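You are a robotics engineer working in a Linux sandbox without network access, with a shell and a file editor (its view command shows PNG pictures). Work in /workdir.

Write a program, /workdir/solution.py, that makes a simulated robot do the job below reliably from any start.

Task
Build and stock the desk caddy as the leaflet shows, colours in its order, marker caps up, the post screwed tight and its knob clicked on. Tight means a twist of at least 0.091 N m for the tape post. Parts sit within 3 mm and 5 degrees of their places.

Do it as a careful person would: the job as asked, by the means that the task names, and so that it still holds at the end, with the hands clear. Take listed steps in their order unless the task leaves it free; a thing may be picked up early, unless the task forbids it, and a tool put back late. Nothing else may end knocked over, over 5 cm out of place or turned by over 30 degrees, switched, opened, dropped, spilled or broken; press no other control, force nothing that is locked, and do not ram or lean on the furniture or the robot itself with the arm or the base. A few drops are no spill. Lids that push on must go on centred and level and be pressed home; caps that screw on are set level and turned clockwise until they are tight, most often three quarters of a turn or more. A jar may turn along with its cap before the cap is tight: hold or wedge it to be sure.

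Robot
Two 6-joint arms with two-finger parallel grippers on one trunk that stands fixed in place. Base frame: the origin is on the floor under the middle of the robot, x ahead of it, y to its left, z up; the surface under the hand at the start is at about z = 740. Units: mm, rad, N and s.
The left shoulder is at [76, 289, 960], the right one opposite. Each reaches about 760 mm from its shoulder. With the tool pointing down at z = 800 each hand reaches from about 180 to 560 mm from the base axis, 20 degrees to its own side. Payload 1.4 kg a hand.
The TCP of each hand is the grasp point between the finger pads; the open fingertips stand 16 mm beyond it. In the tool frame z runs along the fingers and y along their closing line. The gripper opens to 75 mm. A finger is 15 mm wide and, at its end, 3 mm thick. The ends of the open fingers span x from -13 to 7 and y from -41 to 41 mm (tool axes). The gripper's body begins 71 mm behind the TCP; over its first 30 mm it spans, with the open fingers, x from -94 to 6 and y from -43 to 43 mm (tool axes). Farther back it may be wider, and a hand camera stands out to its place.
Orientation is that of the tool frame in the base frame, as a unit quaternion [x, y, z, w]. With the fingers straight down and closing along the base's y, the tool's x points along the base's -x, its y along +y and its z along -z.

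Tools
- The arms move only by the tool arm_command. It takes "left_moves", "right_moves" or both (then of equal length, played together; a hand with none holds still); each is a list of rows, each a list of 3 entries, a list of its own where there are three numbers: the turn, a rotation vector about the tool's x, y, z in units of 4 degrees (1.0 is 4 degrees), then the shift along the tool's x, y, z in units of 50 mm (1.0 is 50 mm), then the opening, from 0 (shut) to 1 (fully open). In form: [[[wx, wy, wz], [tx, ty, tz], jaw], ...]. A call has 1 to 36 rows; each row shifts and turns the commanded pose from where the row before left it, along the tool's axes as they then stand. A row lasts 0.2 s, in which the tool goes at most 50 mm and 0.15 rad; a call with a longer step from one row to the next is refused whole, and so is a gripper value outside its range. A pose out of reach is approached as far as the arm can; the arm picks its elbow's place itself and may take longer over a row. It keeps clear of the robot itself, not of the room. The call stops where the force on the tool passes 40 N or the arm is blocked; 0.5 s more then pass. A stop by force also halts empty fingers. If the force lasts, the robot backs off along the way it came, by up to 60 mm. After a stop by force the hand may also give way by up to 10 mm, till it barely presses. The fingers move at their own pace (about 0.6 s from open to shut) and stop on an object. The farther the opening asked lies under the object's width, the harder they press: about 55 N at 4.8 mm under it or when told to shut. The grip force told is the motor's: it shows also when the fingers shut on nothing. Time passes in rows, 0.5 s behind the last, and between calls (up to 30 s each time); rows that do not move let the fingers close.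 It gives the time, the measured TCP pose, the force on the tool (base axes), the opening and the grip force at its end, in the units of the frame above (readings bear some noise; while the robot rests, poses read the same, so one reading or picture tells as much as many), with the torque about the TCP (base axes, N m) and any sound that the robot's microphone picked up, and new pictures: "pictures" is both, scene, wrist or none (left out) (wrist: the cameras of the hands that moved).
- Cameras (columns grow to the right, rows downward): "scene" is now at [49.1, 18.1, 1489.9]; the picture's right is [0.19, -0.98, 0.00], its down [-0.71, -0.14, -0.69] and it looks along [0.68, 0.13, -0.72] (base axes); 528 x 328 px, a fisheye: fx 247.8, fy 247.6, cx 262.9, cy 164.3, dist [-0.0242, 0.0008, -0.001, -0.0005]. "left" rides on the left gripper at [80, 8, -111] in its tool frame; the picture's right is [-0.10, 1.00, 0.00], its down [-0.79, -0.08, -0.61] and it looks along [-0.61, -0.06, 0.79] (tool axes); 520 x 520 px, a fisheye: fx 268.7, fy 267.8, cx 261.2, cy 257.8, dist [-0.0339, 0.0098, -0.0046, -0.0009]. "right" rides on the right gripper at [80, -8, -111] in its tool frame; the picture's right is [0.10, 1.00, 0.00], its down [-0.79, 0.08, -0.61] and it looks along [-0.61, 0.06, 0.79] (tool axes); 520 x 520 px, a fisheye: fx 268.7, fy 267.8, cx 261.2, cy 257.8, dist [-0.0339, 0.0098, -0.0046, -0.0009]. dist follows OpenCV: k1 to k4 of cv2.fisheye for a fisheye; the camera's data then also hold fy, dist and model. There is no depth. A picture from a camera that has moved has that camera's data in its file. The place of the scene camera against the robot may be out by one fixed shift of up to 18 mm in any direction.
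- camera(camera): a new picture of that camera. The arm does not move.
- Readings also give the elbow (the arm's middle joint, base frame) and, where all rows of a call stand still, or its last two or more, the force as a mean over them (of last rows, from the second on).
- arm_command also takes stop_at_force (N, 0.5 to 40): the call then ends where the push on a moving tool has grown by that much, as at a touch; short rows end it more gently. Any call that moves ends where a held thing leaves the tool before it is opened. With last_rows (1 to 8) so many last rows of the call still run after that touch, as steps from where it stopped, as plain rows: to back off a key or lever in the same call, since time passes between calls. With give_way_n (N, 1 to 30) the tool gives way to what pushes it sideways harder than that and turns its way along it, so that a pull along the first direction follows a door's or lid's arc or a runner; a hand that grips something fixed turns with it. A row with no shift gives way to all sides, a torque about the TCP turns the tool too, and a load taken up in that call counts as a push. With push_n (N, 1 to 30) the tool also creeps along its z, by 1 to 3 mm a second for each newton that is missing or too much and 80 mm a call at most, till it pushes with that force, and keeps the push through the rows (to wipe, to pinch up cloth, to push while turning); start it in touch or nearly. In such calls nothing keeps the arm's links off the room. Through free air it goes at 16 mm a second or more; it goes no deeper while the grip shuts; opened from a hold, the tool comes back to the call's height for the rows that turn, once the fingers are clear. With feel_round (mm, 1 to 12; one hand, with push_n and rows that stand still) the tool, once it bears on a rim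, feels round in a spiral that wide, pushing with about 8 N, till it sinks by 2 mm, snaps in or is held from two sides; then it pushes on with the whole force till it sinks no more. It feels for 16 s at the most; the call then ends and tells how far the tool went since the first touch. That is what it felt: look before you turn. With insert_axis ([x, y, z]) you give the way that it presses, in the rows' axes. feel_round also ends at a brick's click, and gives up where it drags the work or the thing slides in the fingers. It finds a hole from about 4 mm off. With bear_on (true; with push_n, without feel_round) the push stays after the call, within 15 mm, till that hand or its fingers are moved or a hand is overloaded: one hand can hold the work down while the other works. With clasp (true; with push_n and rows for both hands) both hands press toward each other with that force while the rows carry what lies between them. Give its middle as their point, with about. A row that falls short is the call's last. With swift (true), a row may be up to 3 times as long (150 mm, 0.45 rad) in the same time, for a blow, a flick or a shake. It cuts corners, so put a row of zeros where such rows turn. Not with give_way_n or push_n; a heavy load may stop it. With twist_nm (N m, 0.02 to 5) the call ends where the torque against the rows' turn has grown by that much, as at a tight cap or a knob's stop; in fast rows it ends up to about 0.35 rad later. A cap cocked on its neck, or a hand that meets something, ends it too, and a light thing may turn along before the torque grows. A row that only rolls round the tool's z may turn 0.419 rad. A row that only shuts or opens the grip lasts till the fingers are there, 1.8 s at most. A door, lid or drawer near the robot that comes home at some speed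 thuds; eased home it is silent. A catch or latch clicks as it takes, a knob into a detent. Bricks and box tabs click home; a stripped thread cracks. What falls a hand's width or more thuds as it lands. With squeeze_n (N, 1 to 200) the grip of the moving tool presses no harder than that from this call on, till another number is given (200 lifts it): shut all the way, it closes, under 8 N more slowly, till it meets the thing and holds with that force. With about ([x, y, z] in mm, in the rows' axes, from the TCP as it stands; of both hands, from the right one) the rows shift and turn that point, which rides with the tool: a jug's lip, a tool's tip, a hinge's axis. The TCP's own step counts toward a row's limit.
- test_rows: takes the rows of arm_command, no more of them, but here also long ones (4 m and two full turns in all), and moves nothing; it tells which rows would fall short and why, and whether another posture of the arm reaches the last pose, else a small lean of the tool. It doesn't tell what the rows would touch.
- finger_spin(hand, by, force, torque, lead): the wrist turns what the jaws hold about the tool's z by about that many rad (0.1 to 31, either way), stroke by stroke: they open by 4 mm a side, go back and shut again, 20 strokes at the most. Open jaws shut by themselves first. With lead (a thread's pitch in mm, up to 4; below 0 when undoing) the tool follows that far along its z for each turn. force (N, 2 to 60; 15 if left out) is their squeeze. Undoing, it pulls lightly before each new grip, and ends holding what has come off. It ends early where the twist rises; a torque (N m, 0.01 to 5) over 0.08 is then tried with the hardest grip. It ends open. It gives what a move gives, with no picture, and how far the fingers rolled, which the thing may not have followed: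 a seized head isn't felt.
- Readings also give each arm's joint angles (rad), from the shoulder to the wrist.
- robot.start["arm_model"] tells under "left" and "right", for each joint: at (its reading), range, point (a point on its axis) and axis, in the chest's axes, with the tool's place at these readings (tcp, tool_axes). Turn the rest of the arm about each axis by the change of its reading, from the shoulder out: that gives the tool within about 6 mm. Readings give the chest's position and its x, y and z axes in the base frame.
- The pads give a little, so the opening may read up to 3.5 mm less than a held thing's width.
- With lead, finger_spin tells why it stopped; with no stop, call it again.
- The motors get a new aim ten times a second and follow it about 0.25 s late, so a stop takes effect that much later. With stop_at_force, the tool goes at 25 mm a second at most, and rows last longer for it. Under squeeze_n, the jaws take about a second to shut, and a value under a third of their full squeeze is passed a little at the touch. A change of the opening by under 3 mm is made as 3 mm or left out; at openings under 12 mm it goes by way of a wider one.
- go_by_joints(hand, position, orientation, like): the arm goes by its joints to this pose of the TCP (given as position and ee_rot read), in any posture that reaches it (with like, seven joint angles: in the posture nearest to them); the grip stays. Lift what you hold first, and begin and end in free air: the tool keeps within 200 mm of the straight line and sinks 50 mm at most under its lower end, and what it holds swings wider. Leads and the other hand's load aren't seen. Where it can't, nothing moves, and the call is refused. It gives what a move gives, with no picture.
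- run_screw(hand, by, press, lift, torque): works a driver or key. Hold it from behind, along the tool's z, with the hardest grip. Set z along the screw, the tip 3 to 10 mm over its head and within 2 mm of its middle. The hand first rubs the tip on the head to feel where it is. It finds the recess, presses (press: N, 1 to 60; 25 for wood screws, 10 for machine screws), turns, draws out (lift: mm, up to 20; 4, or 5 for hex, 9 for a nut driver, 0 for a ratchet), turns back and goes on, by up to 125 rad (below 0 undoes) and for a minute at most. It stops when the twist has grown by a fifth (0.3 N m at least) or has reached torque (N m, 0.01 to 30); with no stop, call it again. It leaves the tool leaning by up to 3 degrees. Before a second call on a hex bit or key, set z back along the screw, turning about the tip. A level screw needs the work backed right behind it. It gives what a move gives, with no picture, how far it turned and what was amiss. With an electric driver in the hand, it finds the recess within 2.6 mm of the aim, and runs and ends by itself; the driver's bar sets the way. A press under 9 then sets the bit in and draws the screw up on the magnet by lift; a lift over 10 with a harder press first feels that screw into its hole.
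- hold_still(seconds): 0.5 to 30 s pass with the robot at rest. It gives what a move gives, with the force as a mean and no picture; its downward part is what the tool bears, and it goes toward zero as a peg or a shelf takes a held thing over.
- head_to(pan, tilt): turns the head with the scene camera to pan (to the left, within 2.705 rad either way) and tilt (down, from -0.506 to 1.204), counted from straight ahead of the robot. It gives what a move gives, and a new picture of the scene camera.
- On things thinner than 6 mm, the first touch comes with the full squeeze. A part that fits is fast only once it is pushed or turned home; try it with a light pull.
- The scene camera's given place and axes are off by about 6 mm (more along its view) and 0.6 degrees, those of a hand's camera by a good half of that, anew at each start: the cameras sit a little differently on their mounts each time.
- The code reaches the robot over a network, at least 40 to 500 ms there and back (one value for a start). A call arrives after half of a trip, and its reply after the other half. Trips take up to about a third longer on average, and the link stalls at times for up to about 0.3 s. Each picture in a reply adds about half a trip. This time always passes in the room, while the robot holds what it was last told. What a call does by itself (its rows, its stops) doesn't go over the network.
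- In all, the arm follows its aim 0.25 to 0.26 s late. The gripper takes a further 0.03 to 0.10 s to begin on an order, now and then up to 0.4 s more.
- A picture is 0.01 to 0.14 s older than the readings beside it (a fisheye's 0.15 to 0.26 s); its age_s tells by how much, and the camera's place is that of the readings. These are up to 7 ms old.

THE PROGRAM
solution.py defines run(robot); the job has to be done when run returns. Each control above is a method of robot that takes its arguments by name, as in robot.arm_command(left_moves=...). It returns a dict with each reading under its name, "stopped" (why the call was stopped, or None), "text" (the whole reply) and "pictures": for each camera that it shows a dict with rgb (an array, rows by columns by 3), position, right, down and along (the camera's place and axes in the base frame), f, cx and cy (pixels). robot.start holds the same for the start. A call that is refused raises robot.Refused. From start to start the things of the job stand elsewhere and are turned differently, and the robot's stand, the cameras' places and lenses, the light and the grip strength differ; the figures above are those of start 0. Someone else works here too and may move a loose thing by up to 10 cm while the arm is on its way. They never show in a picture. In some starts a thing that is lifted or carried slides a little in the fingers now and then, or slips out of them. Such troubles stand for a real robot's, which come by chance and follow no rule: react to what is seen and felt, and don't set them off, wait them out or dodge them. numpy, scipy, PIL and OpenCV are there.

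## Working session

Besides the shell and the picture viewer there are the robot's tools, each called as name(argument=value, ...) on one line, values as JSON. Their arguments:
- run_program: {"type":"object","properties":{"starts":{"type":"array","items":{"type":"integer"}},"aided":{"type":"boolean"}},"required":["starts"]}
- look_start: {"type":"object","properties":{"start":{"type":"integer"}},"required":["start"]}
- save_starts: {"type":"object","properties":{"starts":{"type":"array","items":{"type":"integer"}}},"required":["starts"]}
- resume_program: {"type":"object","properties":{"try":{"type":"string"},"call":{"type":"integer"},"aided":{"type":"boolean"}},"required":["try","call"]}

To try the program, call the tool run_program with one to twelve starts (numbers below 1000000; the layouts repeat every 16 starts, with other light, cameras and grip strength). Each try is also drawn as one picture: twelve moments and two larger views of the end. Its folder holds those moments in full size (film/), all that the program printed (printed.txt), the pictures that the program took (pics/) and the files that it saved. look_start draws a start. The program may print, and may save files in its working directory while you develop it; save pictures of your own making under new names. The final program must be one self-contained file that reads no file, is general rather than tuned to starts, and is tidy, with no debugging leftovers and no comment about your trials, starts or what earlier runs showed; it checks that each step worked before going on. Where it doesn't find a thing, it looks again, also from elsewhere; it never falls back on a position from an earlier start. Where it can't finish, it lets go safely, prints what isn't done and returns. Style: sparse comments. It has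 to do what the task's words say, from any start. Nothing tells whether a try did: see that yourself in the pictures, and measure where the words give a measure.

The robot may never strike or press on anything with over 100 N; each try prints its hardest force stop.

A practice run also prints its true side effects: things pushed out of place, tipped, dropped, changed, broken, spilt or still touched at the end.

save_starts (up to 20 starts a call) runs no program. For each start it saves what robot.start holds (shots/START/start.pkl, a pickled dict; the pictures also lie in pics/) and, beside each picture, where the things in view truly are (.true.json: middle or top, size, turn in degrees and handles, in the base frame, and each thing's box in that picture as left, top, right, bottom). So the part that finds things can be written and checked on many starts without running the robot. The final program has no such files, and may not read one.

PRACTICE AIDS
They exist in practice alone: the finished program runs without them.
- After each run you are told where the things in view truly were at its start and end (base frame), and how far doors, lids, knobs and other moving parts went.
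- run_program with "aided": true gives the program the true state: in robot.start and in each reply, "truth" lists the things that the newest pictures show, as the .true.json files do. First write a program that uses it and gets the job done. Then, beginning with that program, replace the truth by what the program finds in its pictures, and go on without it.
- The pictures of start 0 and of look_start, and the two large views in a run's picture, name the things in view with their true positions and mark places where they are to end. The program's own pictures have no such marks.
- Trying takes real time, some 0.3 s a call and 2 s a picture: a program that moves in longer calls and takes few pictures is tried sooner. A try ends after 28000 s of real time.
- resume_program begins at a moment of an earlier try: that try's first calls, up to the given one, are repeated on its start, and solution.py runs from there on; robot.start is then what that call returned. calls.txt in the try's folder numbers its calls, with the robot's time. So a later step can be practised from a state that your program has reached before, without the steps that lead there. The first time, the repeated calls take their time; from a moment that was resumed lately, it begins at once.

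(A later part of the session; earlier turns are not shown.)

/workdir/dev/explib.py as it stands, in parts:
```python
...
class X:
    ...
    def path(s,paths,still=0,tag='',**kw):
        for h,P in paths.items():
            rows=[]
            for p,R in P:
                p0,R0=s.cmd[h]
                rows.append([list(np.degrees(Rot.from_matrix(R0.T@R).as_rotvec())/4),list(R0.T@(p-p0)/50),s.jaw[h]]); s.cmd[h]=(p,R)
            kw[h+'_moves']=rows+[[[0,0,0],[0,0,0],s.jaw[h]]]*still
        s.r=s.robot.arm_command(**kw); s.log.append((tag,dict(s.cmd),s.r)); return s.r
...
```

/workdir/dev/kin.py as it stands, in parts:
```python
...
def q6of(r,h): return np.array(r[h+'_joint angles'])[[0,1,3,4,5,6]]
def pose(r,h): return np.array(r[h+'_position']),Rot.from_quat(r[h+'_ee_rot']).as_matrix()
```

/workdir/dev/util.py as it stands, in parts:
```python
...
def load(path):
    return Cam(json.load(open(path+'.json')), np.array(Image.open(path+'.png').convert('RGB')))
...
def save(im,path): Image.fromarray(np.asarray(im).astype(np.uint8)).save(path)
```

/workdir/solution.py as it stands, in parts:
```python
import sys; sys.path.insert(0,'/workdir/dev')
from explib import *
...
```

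```bash
cd /workdir; python3 -c "
import pickle,sys; sys.path.insert(0,'dev')
from util import *
L=pickle.load(open('runs/008_start6/log.pkl','rb'))
V=[(t,h,r) for t,c,r in L if t not in('','start') for h in r['pictures']]
print([(i,t,h[0]) for i,(t,h,r) in enumerate(V)])
ims=[cv2.resize(np.rot90(r['pictures'][h]['rgb'],2).copy(),(260,260),interpolation=cv2.INTER_AREA) for t,h,r in V]
for i,a in enumerate(ims): cv2.putText(a,str(i),(2,14),0,0.5,(255,255,0))
while len(ims)%7: ims.append(ims[0]*0)
save(np.vstack([np.hstack(ims[i:i+7]) for i in range(0,len(ims),7)]),'tmp/a.png')
"
```

```text
[(0, 'base', 'l'), (1, 'base', 'l'), (2, 'base', 'l'), (3, 'base', 'l'), (4, 'base', 'l'), (5, 'base', 'l'), (6, 'base', 'l'), (7, 'base', 'l'), (8, 'base', 'l'), (9, 'base', 'l'), (10, 'base', 'l'), (11, 'base', 'l'), (12, 'long', 'l'), (13, 'long', 'l'), (14, 'long', 'l'), (15, 'long', 'l'), (16, 'long', 'l'), (17, 'long', 'l'), (18, 'cross', 'l'), (19, 'cross', 'l'), (20, 'cross', 'l'), (21, 'cross', 'l'), (22, 'cross', 'l'), (23, 'cross', 'l'), (24, 'plate', 'l'), (25, 'plate', 'l'), (26, 'plate', 'l'), (27, 'base', 'r'), (28, 'base', 'r'), (29, 'base', 'r'), (30, 'base', 'r'), (31, 'base', 'r'), (32, 'base', 'r'), (33, 'base', 'r'), (34, 'base', 'r'), (35, 'base', 'r'), (36, 'base', 'r'), (37, 'base', 'r'), (38, 'base', 'r'), (39, 'long', 'r'), (40, 'long', 'r'), (41, 'long', 'r'), (42, 'long', 'r'), (43, 'long', 'r'), (44, 'long', 'r'), (45, 'marker', 'r'), (46, 'marker', 'r'), (47, 'marker', 'r'), (48, 'marker', 'r')]
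```

View /workdir/tmp/a.png

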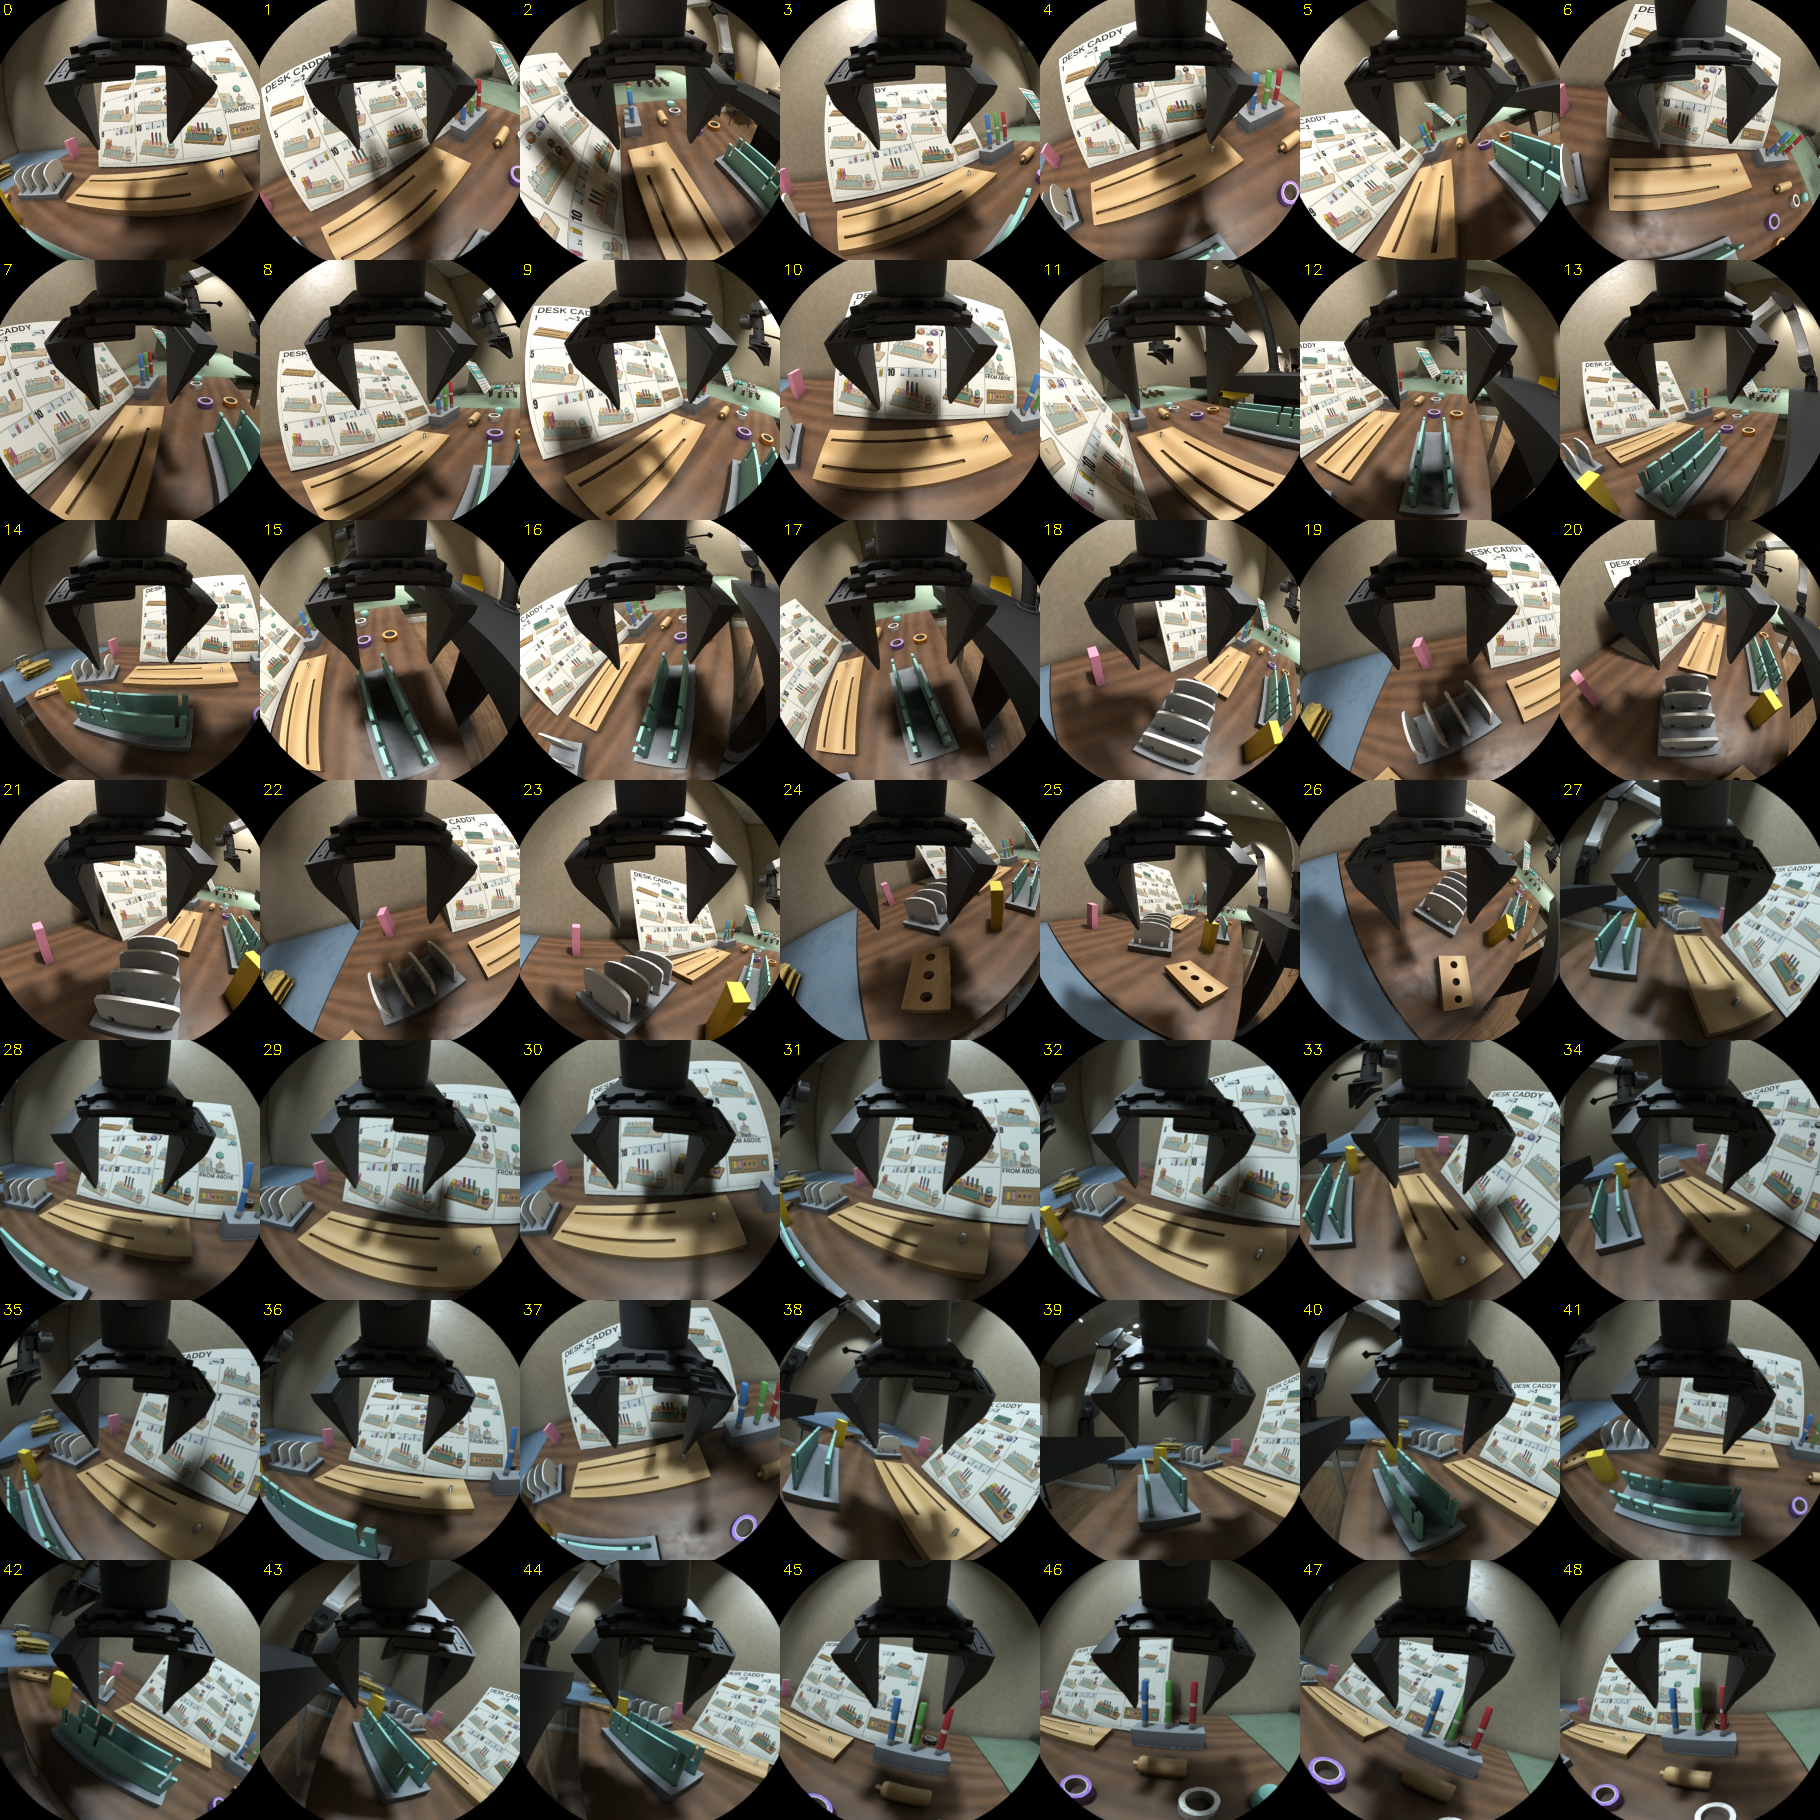

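```bash
cd /workdir; mkdir -p dev/src; cat > dev/src/a_geom.py <<'EOF'
from itertools import permutations, product

import cv2
import numpy as np
from scipy import ndimage, optimize
from scipy.spatial import ConvexHull
from scipy.spatial.transform import Rotation

# ---------------------------------------------------------------- geometry

X, Y, Z = np.eye(3)
DEG = np.pi / 180


def rot(axis, angle):
    return cv2.Rodrigues(np.asarray(axis, float) * angle)[0]


def rotvec(R):
    return Rotation.from_matrix(R).as_rotvec()


def frame(p=(0, 0, 0), R=None):
    T = np.eye(4)
    T[:3, 3] = p
    if R is not None:
        T[:3, :3] = R
    return T


def flat(x, y, z, yaw=0.0):
    return frame((x, y, z), rot(Z, yaw))


def inverse(T):
    return frame(-T[:3, :3].T @ T[:3, 3], T[:3, :3].T)


def apply(T, P):
    return np.asarray(P, float) @ T[:3, :3].T + T[:3, 3]


def motion(v):
    """The rigid motion with shift v[:3] and rotation vector v[3:]."""
    return frame(v[:3], rot(v[3:], 1.0))


def twist(T):
    return np.r_[T[:3, 3], rotvec(T[:3, :3])]


def shifted(T, d):
    return frame(T[:3, 3] + d, T[:3, :3])


def turned(T, w, about):
    R = rot(w, 1.0)
    return frame(about + R @ (T[:3, 3] - about), R @ T[:3, :3])


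def blend(A, B, t):
    w = rotvec(A[:3, :3].T @ B[:3, :3])
    return frame(A[:3, 3] + t * (B[:3, 3] - A[:3, 3]), A[:3, :3] @ rot(w, t))


def yaw_of(T):
    return np.arctan2(T[1, 0], T[0, 0])


def wrap(a, period=2 * np.pi):
    return (a + period / 2) % period - period / 2


def norm(v):
    return np.linalg.norm(v, axis=-1)


def unit(v):
    v = np.asarray(v, float)
    return v / np.maximum(norm(v), 1e-9)[..., None]


def angle_between(a, b):
    return np.arccos(np.clip(unit(a) @ unit(b), -1, 1))


def corners(lo, hi):
    return np.array(list(product(*zip(lo, hi))), float)


class Solid:
    """A convex body."""

    def __init__(self, points):
        hull = ConvexHull(points)
        self.points = np.asarray(points, float)[hull.vertices]
        planes = np.unique(hull.equations.round(5), axis=0)
        self.normals, self.offsets = planes[:, :3], planes[:, 3]

    def distance(self, P):
        """A lower bound of the distance of points, negative inside."""
        return (P @ self.normals.T + self.offsets).max(-1)

    def hides(self, eye, P, grow):
        a = self.normals @ eye + self.offsets - grow
        d = (P - eye) @ self.normals.T
        t = -a / np.where(np.abs(d) < 1e-9, 1e-9, d)
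        enter = np.where(d < 0, t, 0).max(-1)
        leave = np.where(d >= 0, t, 1).min(-1)
        return enter < np.minimum(leave, 1)


class Shape:
    """A part as its sharp edges, its round sides and the convex bodies that fill it."""

    def __init__(self, colour):
        self.colour = colour
        self.edges = np.zeros((0, 4, 3))
        self.sides = []
        self.solids = []

    def line(self, a, b, n1, n2, step=2.5):
        a, b = np.asarray(a, float), np.asarray(b, float)
        n = max(1, int(norm(b - a) / step))
        rows = np.tile(np.array([a, unit(b - a), n1, n2], float), (n, 1, 1))
        rows[:, 0] += np.outer((np.arange(n) + 0.5) / n, b - a)
        self.edges = np.concatenate([self.edges, rows])
        return self

    def prism(self, outline, lo, hi, axes=(X, Y, Z), hole=False):
        """Edges of a counter-clockwise outline in the first two axes, drawn out along the third."""
        u, v, w = axes
        P = np.array([a * u + b * v for a, b in outline])
        out = [np.cross(unit(b - a), np.cross(u, v)) for a, b in zip(P, np.roll(P, -1, 0))]
        for i, (a, b) in enumerate(zip(P, np.roll(P, -1, 0))):
            self.line(a + hi * w, b + hi * w, w, -out[i] if hole else out[i])
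            if not hole:
                self.line(a + lo * w, b + lo * w, -w, out[i])
                if out[i] @ out[i - 1] < 0.8:
                    self.line(a + lo * w, a + hi * w, out[i], out[i - 1])
        return self

    def fill(self, points):
        self.solids.append(Solid(points))
        return self

    def box(self, lo, hi):
        return self.prism(rectangle(lo, hi), lo[2], hi[2]).fill(corners(lo, hi))

    def circle(self, radius, z, up, x=0.0, hole=False):
        a = np.linspace(0, 2 * np.pi, max(12, int(2.5 * radius)), endpoint=False)
        out = np.c_[np.cos(a), np.sin(a), 0 * a]
        rows = np.stack([radius * out + (x, 0, z), np.cross(Z, out), 0 * out + up * Z, -out if hole else out], 1)
        self.edges = np.concatenate([self.edges, rows])
        return self

    def cylinder(self, radius, lo, hi, x=0.0, solid=True):
        self.sides.append((radius, lo, hi, x))
        self.circle(radius, lo, -1, x).circle(radius, hi, 1, x)
        return self.fill(ring(radius, (lo, hi)) + x * X) if solid else self

    def contour(self, eye):
        """Points and directions of the edges that face an eye."""
        facing = np.einsum("nkj,nj->nk", self.edges[:, 2:], unit(eye - self.edges[:, 0]))
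        rows = self.edges[facing.max(1) > 0.03]
        P, T = [rows[:, 0]], [rows[:, 1]]
        for radius, lo, hi, x in self.sides:
            away = np.hypot(eye[0] - x, eye[1])
            if away > 1.5 * radius:
                z = np.arange(lo + 1.5, hi - 1, 2.5)
                for sign in (-1, 1):
                    a = np.arctan2(eye[1], eye[0] - x) + sign * np.arccos(radius / away)
                    P.append(np.outer(z, Z) + (x + radius * np.cos(a), radius * np.sin(a), 0))
                    T.append(np.tile(Z, (len(z), 1)))
        return np.concatenate(P), np.concatenate(T)

    @property
    def points(self):
        return np.concatenate([s.points for s in self.solids])


def rectangle(lo, hi):
    return [(lo[0], lo[1]), (hi[0], lo[1]), (hi[0], hi[1]), (lo[0], hi[1])]


def ring(radius, heights, n=16):
    a = np.arange(n) * 2 * np.pi / n
    return np.array([(radius * np.cos(t), radius * np.sin(t), z) for z in heights for t in a])
EOF
cat > dev/dv.py <<'EOF'
import sys,pickle,json; sys.path.insert(0,'/workdir/dev')
exec(open('/workdir/dev/src/a_geom.py').read())
from PIL import Image
np.set_printoptions(precision=2,suppress=True,linewidth=200)
def save(im,path): Image.fromarray(np.clip(np.asarray(im),0,255).astype(np.uint8)).save(path)
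def tile(ims,n):
    ims=list(ims)
    while len(ims)%n: ims.append(ims[0]*0)
    return np.vstack([np.hstack(ims[i:i+n]) for i in range(0,len(ims),n)])
class V:
    def __init__(s,pic,hand=None,reply=None):
        u,_,vt=np.linalg.svd(np.array([pic['right'],pic['down'],pic['along']],float).T)
        s.T0=frame(pic['position'],u@vt); s.T=s.T0.copy()
        s.f=np.array([pic['f'],pic['fy']]); s.c=np.array([pic['cx'],pic['cy']]); s.k=np.array(pic['dist'])
        s.rgb=pic['rgb']; s.hand=hand; s.reply=reply; s.im=cv2.GaussianBlur(s.rgb.astype(np.float32),(0,0),0.6)
        h,w=s.rgb.shape[:2]; yy,xx=np.mgrid[:h,:w]
        s.free=(np.hypot(xx-s.c[0],yy-s.c[1])<272)&(xx>2)&(yy>2)&(xx<w-3)&(yy<h-3)
        if hand:
            m=np.zeros((h,w),np.uint8)
            P=np.array([(196,214),(186,345),(250,350),(252,378),(188,385),(180,228),(170,228),(80,345),(125,420),(180,470),(180,520),(340,520),(340,470),(400,420),(440,350),(350,222),(316,210),(322,350),(250,350),(186,345)])
            if hand=='right': P=np.c_[522-P[:,0],P[:,1]]
            cv2.fillPoly(m,[np.array([(80,345),(172,226),(192,226),(192,345),(318,345),(316,210),(336,212),(440,350),(340,470),(340,520),(180,520),(180,470)])*([1,1] if hand=='left' else [-1,1])+([0,0] if hand=='left' else [522,0])],1)
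            s.free&=m==0
    def pix(s,Q):
        r=np.hypot(Q[...,0],Q[...,1]); t=np.arctan2(r,Q[...,2]); t2=t*t
        td=np.where(t<1.3,t*(1+t2*(s.k[0]+t2*(s.k[1]+t2*(s.k[2]+t2*s.k[3])))),t)
        return Q[...,:2]*(td/np.maximum(r,1e-9))[...,None]*s.f+s.c
    def proj(s,P): return s.pix(apply(inverse(s.T),P))
    def ray(s,uv):
        m=(np.asarray(uv,float)-s.c)/s.f; td=norm(m); t=td.copy()
        for _ in range(8):
            t2=t*t; t=td/(1+t2*(s.k[0]+t2*(s.k[1]+t2*(s.k[2]+t2*s.k[3]))))
        return np.concatenate([m*(np.sin(t)/np.maximum(td,1e-9))[...,None],np.cos(t)[...,None]],-1)@s.T[:3,:3].T
    def warp(s,T,x0,x1,y0,y1,k):
        Xg,Yg=np.meshgrid(np.arange(x0,x1,k),np.arange(y1,y0,-k))
        uv=s.proj(apply(T,np.stack([Xg,Yg,0*Xg],-1))).astype(np.float32)
        return cv2.remap(s.rgb,uv[...,0],uv[...,1],cv2.INTER_CUBIC)
    def samples(s,objs,occ=None):
        out=[]; eye=s.T[:3,3]
        for i,(sh,T) in enumerate(objs):
            P,D=sh.contour(apply(inverse(T),eye)); W=apply(T,P); Dw=D@T[:3,:3].T
            uv=s.proj(W); ij=np.round(uv).astype(int); h,w=s.free.shape
            k=(ij[:,0]>=0)&(ij[:,1]>=0)&(ij[:,0]<w)&(ij[:,1]<h); k[k]=s.free[ij[k,1],ij[k,0]]
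            for sh2,T2 in (occ or objs):
                Ti=inverse(T2); e=apply(Ti,eye); Wl=apply(Ti,W)
                for so in sh2.solids: k&=~so.hides(e,Wl,-0.25)
            t=s.proj(W+Dw*0.5)-uv; k&=norm(t)>0.08; t=unit(t)
            out.append((np.full(k.sum(),i),P[k],W[k],uv[k],np.c_[-t[k,1],t[k,0]]))
        return [np.concatenate(a) for a in zip(*out)]
    def profile(s,uv,n,r):
        o=np.arange(-r-1,r+1.01,0.5); t=np.c_[n[:,1],-n[:,0]]; acc=0
        for a in (-1,0,1):
            G=(uv[:,None]+o[:,None]*n[:,None]+a*t[:,None]).astype(np.float32)
            acc=acc+cv2.remap(s.im,G[...,0],G[...,1],cv2.INTER_LINEAR,borderMode=cv2.BORDER_REPLICATE)
        acc/=3; g=norm(acc[:,2:]-acc[:,:-2])
        return o[1:-1],g,acc[:,1:-1].mean(-1),(acc[:,2:]-acc[:,:-2]).mean(-1)
    def match(s,uv,n,r):
        o,g,lum,sg=s.profile(uv,n,r)
        pk=(g[:,1:-1]>=g[:,:-2])&(g[:,1:-1]>g[:,2:])
        st=g[:,1:-1]/(lum[:,1:-1]+25); sc=pk*np.minimum(st,0.25)*np.exp(-0.5*(o[1:-1]/(0.6*r))**2)
        j=sc.argmax(1); i=np.arange(len(j)); a,b,c=g[i,j],g[i,j+1],g[i,j+2]
        d=o[j+1]+0.25*(a-c)/np.minimum(a-2*b+c,-1e-6)
        w=np.clip((st[i,j]-0.03)/0.1,0,1)*(sc[i,j]>0)
        return np.where(w>0,d,0),w,np.sign(sg[i,j+1])
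    def coarse(s,objs,r=36):
        g=cv2.GaussianBlur(np.log(s.im+20),(0,0),1.3); gx=cv2.Sobel(g,-1,1,0)/8; gy=cv2.Sobel(g,-1,0,1)/8
        maps=np.array([cv2.GaussianBlur(np.minimum(norm(gx*np.cos(a)+gy*np.sin(a)),0.12)-np.minimum(norm(gy*np.cos(a)-gx*np.sin(a)),0.12),(0,0),1.0) for a in np.arange(8)*np.pi/8])*s.free
        _,_,W,uv,n=s.samples(objs); k=slice(None,None,max(1,len(W)//350)); W,n=W[k],n[k]
        b=np.round(np.arctan2(n[:,1],n[:,0])/(np.pi/8)).astype(int)%8; Q=apply(inverse(s.T),W); h,w=s.free.shape
        def score(vs):
            U=np.round(s.pix(np.einsum('vij,nj->vni',Rotation.from_rotvec(vs[:,3:]).as_matrix(),Q)+vs[:,None,:3])).astype(int)
            return maps[b,np.clip(U[...,1],0,h-1),np.clip(U[...,0],0,w-1)].mean(1)
        a=np.arange(-r,r+1,3)/268
        vs=np.array([(0,0,0,x,y,z) for x in a for y in a for z in np.arange(-4,4.1,1)*DEG]); sc=score(vs)
        vs=vs[np.argsort(-sc)[:30]]; rng=np.random.default_rng(0)
        for it in range(25):
            c=np.repeat(vs,12,0); d=rng.normal(size=c.shape)*np.r_[2,2,3,.006,.006,.008]*rng.uniform(.2,1,(len(c),1))
            d[:,3]+=d[:,1]/250; d[:,4]-=d[:,0]/250; d[::12]=0; c=c+d
            sc=score(c).reshape(-1,12); vs=c.reshape(-1,12,6)[np.arange(len(vs)),sc.argmax(1)]
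        v=vs[sc.max(1).argmax()]; s.T=s.T@inverse(motion(v)); return sc.max()
    def refine(s,objs,radii=(5,4,3,2.5,2.5),occ=None):
        for r in radii:
            _,_,W,uv,n=s.samples(objs,occ); d,w,_=s.match(uv,n,r); Q=apply(inverse(s.T),W)
            G=np.stack([((s.pix(Q+0.01*e)-uv)*n).sum(1)/0.01 for e in np.eye(3)],1); J=np.c_[G,np.cross(Q,G)]; v=np.zeros(6)
            for it in range(5):
                e=d-J@v; ww=w/(1+(e/(0.25*r))**2)**2
                v=np.linalg.solve(J.T@(J*ww[:,None])+np.diag([1e-3]*3+[10]*3),J.T@(ww*d))
            s.T=s.T@inverse(motion(v))
        return (w*(np.abs(e)<1)).sum()/len(w),np.median(np.abs(e[w>0.3]))
    def draw(s,objs,k=3,box=None,gam=0.7):
        _,_,W,uv,n=s.samples(objs)
        im=cv2.resize((255*(s.rgb/255.)**gam).astype(np.uint8),None,fx=k,fy=k,interpolation=cv2.INTER_CUBIC)
        for u in (uv+.5)*k-.5: cv2.circle(im,(int(round(u[0])),int(round(u[1]))),1 if k>2 else 0,(255,0,0),-1)
        if box: im=im[box[1]*k:box[3]*k,box[0]*k:box[2]*k]
        return np.rot90(im,2) if s.hand else im
def views(run):
    L=pickle.load(open(f'/workdir/runs/{run}/log.pkl','rb'))
    out=[]
    for t,c,r in L:
        if t not in ('','start'):
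            for h in r.get('pictures',{}):
                v=V(r['pictures'][h],h if h!='scene' else None,r); v.tag=t; out.append(v)
    T={}
    for t in L[-1][2].get('truth',[]): T.setdefault(t['name'],[]).append(t)
    return out,T
EOF
cat > dev/m1.py <<'EOF'
from dv import *
vs,T=views('008_start6')
def tp(t,z=740): return flat(t['centre'][0],t['centre'][1],z,t['yaw']*DEG)
base=Shape('wood').box((-141,-48,0),(141,48,12))
objs=[(base,tp(T['caddy base'][0]))]
ims=[]
for i in (6,10,4,30):
    v=vs[i]; print(v.coarse(objs),v.refine(objs),twist(inverse(v.T0)@v.T)*[1,1,1,57.3,57.3,57.3])
    ims.append(v.warp(objs[0][1]@frame((0,0,12)),-150,150,-55,55,0.25))
for a in ims:
    for x in range(0,1200,40): a[:8,x]=(255,0,0)
    for y in range(20,440,40): a[y,:8]=(255,0,0)
save(np.vstack(ims[:3]),'/workdir/tmp/a.png')
EOF
cd dev && time python3 m1.py
```

```text
0.09123393185901252 (np.float32(0.8636789), np.float64(0.17416429770226388)) [ 5.39 -7.65  4.45 -1.44  0.36  0.67]
0.0803693142821043 (np.float32(0.9334057), np.float64(0.12185658505656893)) [ 7.58 -4.2   3.81 -0.96  0.53 -0.07]
0.08221469483136792 (np.float32(0.9423131), np.float64(0.090384412804772)) [ 4.08 -4.87  6.65 -0.82  1.01 -0.05]
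0.07423224376741117 (np.float32(0.82861763), np.float64(0.08781797377145151)) [-4.9  -0.04  1.86  0.75 -0.33 -4.51]
real	0m4.692s
user	0m4.214s
sys	0m0.640s
```

View /workdir/tmp/a.png

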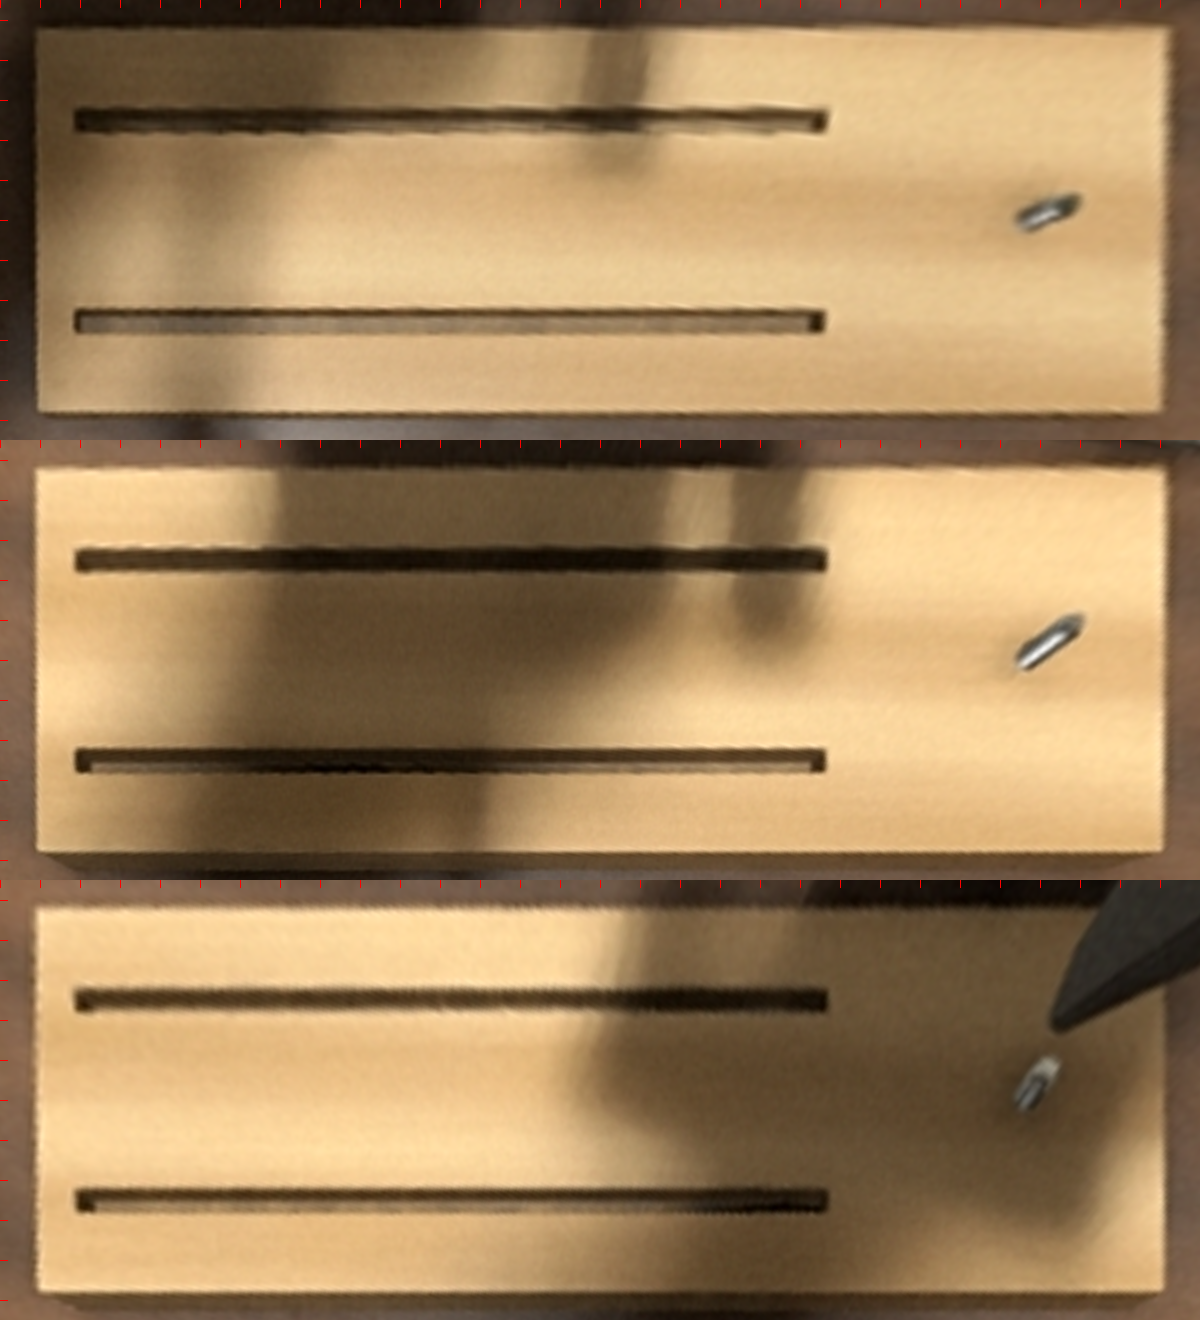

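```bash
cd /workdir/dev; cat > m2.py <<'EOF'
from dv import *
vs,T=views('008_start6')
def tp(t,z=740): return flat(t['centre'][0],t['centre'][1],z,t['yaw']*DEG)
base=Shape('wood').box((-141,-48,0),(141,48,12))
for y in (-25,25): base.prism(rectangle((-131.2,y-3),(56.7,y+3)),0,12,hole=True)
lw=Shape('teal').box((-93.5,-2.5,0),(93.5,2.5,57))
B=(base,tp(T['caddy base'][0])); LW=[(lw,tp(t,744)) for t in T['long caddy wall']]
ims=[]
def ticks(a,k,x0,y1):
    for x in range(-200,200,10):
        i=int((x-x0)/k)
        if 0<=i<a.shape[1]: a[:(16 if x%50==0 else 7),i]=(255,0,0)
    for y in range(-200,400,10):
        i=int((y1-y)/k)
        if 0<=i<a.shape[0]: a[i,:(16 if y%50==0 else 7)]=(255,0,0)
    return 255*(a/255.)**0.6
v=vs[14]; print(v.coarse([B]+LW),v.refine([B]+LW),v.refine(LW))
side=np.array([X,Z,-Y]).T
ims.append(ticks(v.warp(LW[0][1]@frame((0,-2.5,0),side),-120,120,-20,70,0.2),0.2,-120,70))
v=vs[17]; print(v.coarse([B]+LW),v.refine([B]+LW))
ims.append(ticks(v.warp(LW[0][1]@frame((0,21,10)),-120,120,-50,50,0.2),0.2,-120,50))
cw=Shape('white').prism([(-39,0),(39,0),(39,52),(30,62),(0,66),(-30,62),(-39,52)],-2.5,2.5,(X,Z,-Y)).fill(corners((-39,-2.5,0),(39,2.5,60)))
CW=[(cw,tp(t,744)) for t in T['caddy cross wall']]
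v=vs[21]; print(v.coarse([B]+LW+CW),v.refine([B]+LW+CW),v.refine(CW))
a=ticks(v.warp(CW[0][1]@frame((0,2.5,0),side),-60,60,-20,80,0.2),0.2,-60,80)
v=vs[23]; print(v.coarse([B]+LW+CW),v.refine([B]+LW+CW),v.refine(CW))
b=ticks(v.warp(CW[0][1]@frame((0,2.5,0),side),-60,60,-20,80,0.2),0.2,-60,80)
ims.append(np.hstack([a,b]))
save(np.vstack(ims),'/workdir/tmp/a.png')
v=vs[10]; print(v.coarse([B]),v.refine([B]))
print([ (lambda d: v.T[:3,3]+d*(740-v.T[2,3])/d[2])(v.ray(u)) for u in [(519-95,519-310),(519-470,519-298)]])
EOF
time python3 m2.py
```

```text
0.07326501376852415 (np.float32(0.8724351), np.float64(0.2320624622759473)) (np.float32(0.7607615), np.float64(0.16382529414960223))
0.06385784190507288 (np.float32(0.84508216), np.float64(0.22386496100991754))
0.06412516479270518 (np.float32(0.8053164), np.float64(0.28990039586593674)) (np.float32(0.73102504), np.float64(0.42747252196183166))
0.05757968575785395 (np.float32(0.7810253), np.float64(0.1760475303192416)) (np.float32(0.6775118), np.float64(0.4035915028887074))
0.08162871382532241 (np.float32(0.96140414), np.float64(0.14859816946427631))
[array([566.25, 281.85, 740.  ]), array([ 599.46, -179.97,  740.  ])]
real	0m5.726s
user	0m5.164s
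sys	0m0.741s
```

View /workdir/tmp/a.png

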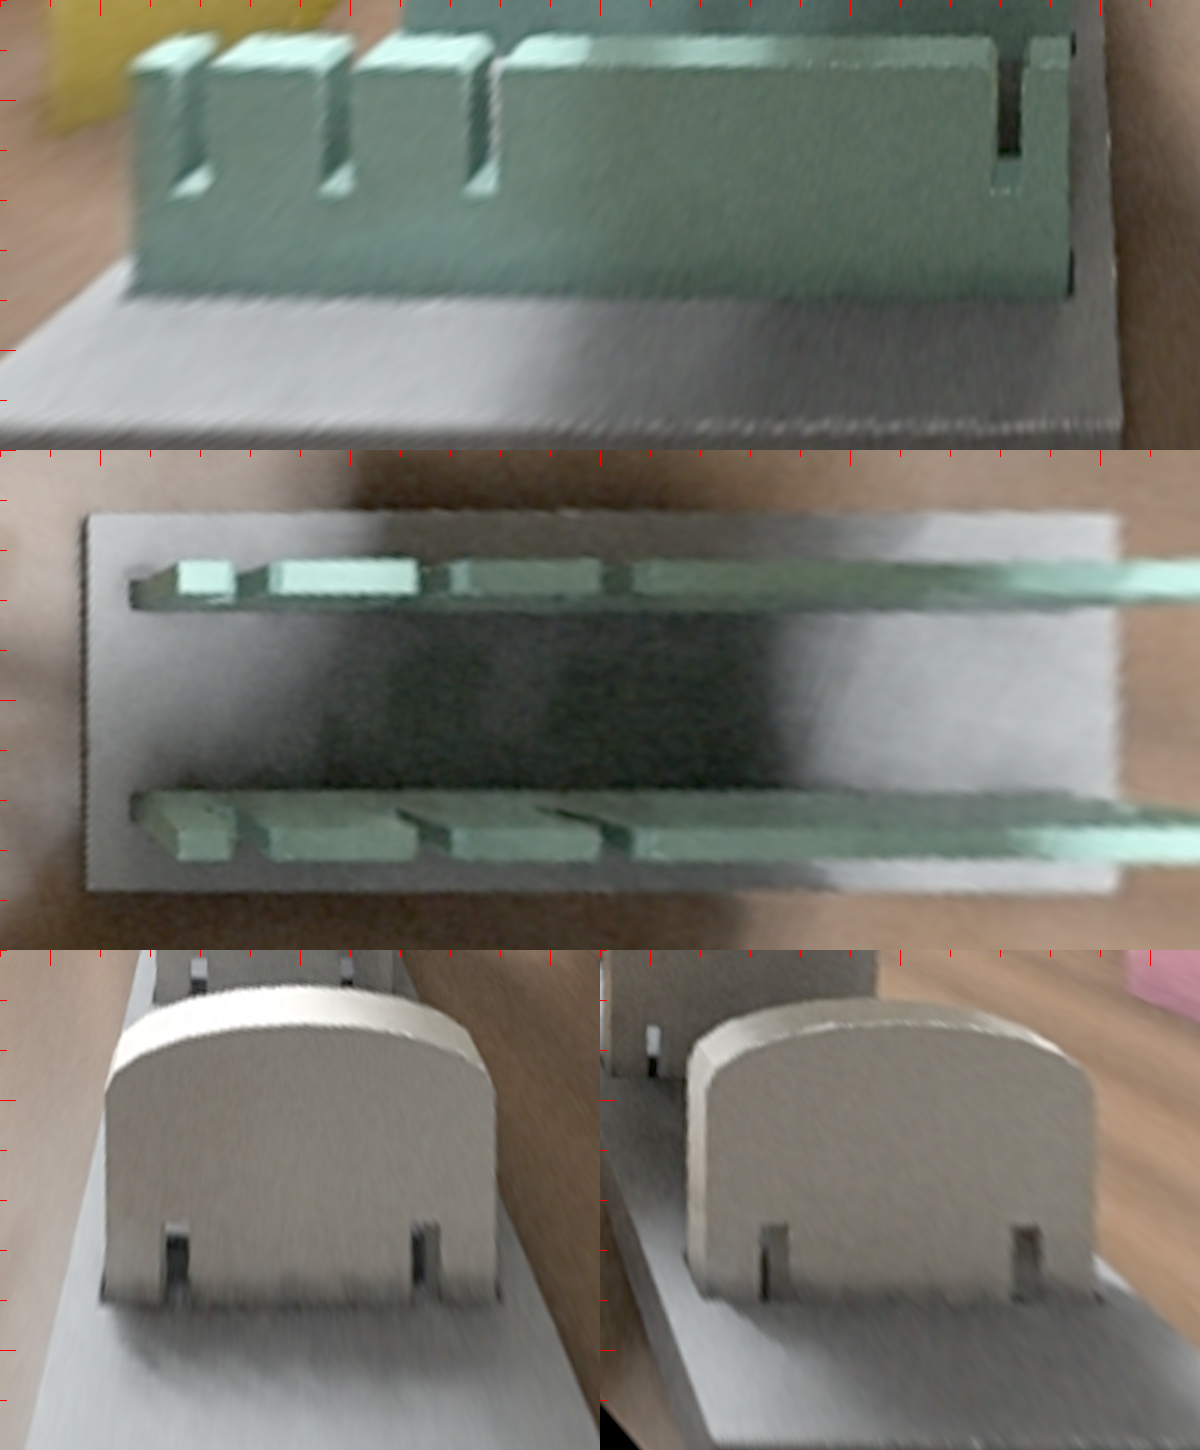

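```bash
cd /workdir/dev; cat > shp.py <<'EOF'
from dv import *
D=dict(bx=141,by=48,bz=12,g0=-131.2,g1=56.7,gy=25,gw=3,sx=107,sr=3,
 lx=93.5,lt=2.5,lz=57,s0=-82,s1=-53,s2=-24,s3=82,sw=2.8,sz=31,lrx=103,lry=38,lrz=14,lsp=21,
 cx=39,ct=2.5,cz0=50,cz1=66,csw=2.8,csz=25,crx=48,cry=76,crz=14,csp=38,
 px=49.5,py=27.5,pz=16,pz0=8,ph=32,pr=7.5,
 mrx=65,mry=20,mrz=30,mr=7,mz=123,msp=46,
 tr=21,ti=13,tz=15,ox=10.5,oy=21,oz=78,
 fw=220,fh=320,fa=30.0,por=12,pol=62,kr=18,kz=15)
def shapes(D):
    globals().update(D); S={}
    s=S['base']=Shape('wood').box((-bx,-by,0),(bx,by,bz))
    for y in (-gy,gy): s.prism(rectangle((g0,y-gw),(g1,y+gw)),0,bz,hole=True)
    s.sides.append((sr,bz,bz+12,sx))
    o=[(-lx,0),(lx,0),(lx,lz)]
    for x in (s3,s2,s1,s0): o+=[(x+sw+1.5,lz),(x+sw,lz-1.5),(x+sw,sz),(x-sw,sz),(x-sw,lz-1.5),(x-sw-1.5,lz)]
    s=S['long']=Shape('teal').prism(o+[(-lx,lz)],-lt,lt,(X,Z,-Y)).fill(corners((-lx,-lt,0),(lx,lt,sz)))
    for a,b in zip((-lx,s0+sw,s1+sw,s2+sw,s3+sw),(s0-sw,s1-sw,s2-sw,s3-sw,lx)): s.fill(corners((a,-lt,0),(b,lt,lz)))
    arch=[(cx*np.cos(a),cz0+(cz1-cz0)*np.sin(a)) for a in np.linspace(0,np.pi,19)]
    o=[(-cx,0)]
    for x in (-gy,gy): o+=[(x-csw,0),(x-csw,csz),(x+csw,csz),(x+csw,0)]
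    s=S['cross']=Shape('white').prism(o+[(cx,0)]+arch,-ct,ct,(X,Z,-Y)).fill([(x,y,z) for x,z in arch+[(-cx,0),(cx,0)] for y in (-ct,ct)])
    S['lrack']=Shape('grey').box((-lrx,-lry,0),(lrx,lry,lrz))
    S['crack']=Shape('grey').box((-crx,-cry,0),(crx,cry,crz))
    S['mrack']=Shape('grey').box((-mrx,-mry,0),(mrx,mry,mrz))
    s=S['plate']=Shape('wood').box((-px,-py,pz0),(px,py,pz))
    for x in (-ph,0,ph): s.circle(pr,pz,1,x,hole=True)
    S['marker']=Shape('red').cylinder(mr,0,mz)
    S['roll']=Shape('x').cylinder(tr,0,tz).circle(ti,tz,1,hole=True)
    S['memo']=Shape('x').box((-ox,-oy,0),(ox,oy,oz))
    up=np.array([np.sin(fa*DEG),0,np.cos(fa*DEG)]); n=np.cross(-Y,up)
    S['leaf']=Shape('x').prism(rectangle((-fw,0),(fw,fh)),-0.1,0,(-Y,up,n))
    S['post']=Shape('wood').cylinder(por,0,pol)
    S['knob']=Shape('teal').cylinder(kr,0,kz)
    return S
def tp(t,z=740): return flat(t['centre'][0],t['centre'][1],z,t['yaw']*DEG)
def mean_pose(ts): 
    c=np.mean([t['centre'] for t in ts],0); return np.array([c[0],c[1],ts[0]['yaw']*DEG])
def ticks(a,k,x0,y1,g=0.6):
    a=(255*(a/255.)**g).astype(np.uint8)
    for x in range(-300,300,10):
        i=int((x-x0)/k)
        if 0<=i<a.shape[1]: a[:(16 if x%50==0 else 7),i]=(255,0,0) if x else (0,0,255)
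    for y in range(-200,400,10):
        i=int((y1-y)/k)
        if 0<=i<a.shape[0]: a[i,:(16 if y%50==0 else 7)]=(255,0,0) if y else (0,0,255)
    return a
side=np.array([X,Z,-Y]).T
EOF
cat > m3.py <<'EOF'
from shp import *
vs,T=views('008_start6'); S=shapes(D)
B=[(S['base'],tp(T['caddy base'][0]))]; LW=[(S['long'],tp(t,744)) for t in T['long caddy wall']]; CW=[(S['cross'],tp(t,744)) for t in T['caddy cross wall']]
MK=[(S['marker'],tp(T[c+' felt marker'][0],744)) for c in ('red','green','blue')]
RL=[(S['roll'],tp(T[c+' tape roll'][0])) for c in ('purple','orange')]
PL=[(S['plate'],tp(T['marker plate'][0]))]; ME=[(S['memo'],tp(T[c+' memo block'][0])) for c in ('pink','yellow')]
A=B+LW+CW+MK+RL+PL+ME
for i in (22,25,48,46,3,13): print(i,vs[i].coarse(A),vs[i].refine(A))
m=mean_pose(T['caddy cross wall'])
k=0.3
a=ticks(vs[22].warp(flat(m[0],m[1],754,m[2]+np.pi/2),-90,90,-60,60,k),k,-90,60)
b=ticks(vs[48].warp(MK[1][1]@frame((0,0,-4),side),-90,90,-20,140,k),k,-90,140)
c=ticks(vs[48].warp(flat(410,-170,752,-np.pi/2),-90,90,-50,70,k),k,-90,70)
up=np.array([.5,0,.866]); F=frame((575,50,740),np.array([-Y,up,np.cross(-Y,up)]).T)
d=ticks(vs[13].warp(F,-300,300,-50,380,1),1,-300,380,1)
save(np.hstack([np.vstack([a[:400,:600],b[:530,:600]]),np.vstack([c[:400,:600],np.pad(d[:430,:600],((0,100),(0,0),(0,0)))])]),'/workdir/tmp/a.png')
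for i in (13,3):
  print([ (lambda d: vs[i].T[:3,3]+d*(740-vs[i].T[2,3])/d[2])(vs[i].ray(u)) for u in [(519-60,519-365)]])
EOF
time python3 m3.py
```

```text
22 0.056421141190651745 (np.float32(0.78808093), np.float64(0.28059248444438023))
25 0.042784271530027694 (np.float32(0.7426606), np.float64(0.3567036903175881))
48 0.05422623419199342 (np.float32(0.72509784), np.float64(0.2600952589443805))
46 0.05446803755259305 (np.float32(0.7237133), np.float64(0.2954430224731605))
3 0.06342532994394556 (np.float32(0.84343284), np.float64(0.182125364853066))
13 0.05690439263187857 (np.float32(0.80749553), np.float64(0.270492874262851))
[array([595.99, 281.12, 740.  ])]
[array([737.62, 392.78, 740.  ])]
real	0m7.423s
user	0m6.845s
sys	0m0.769s
```

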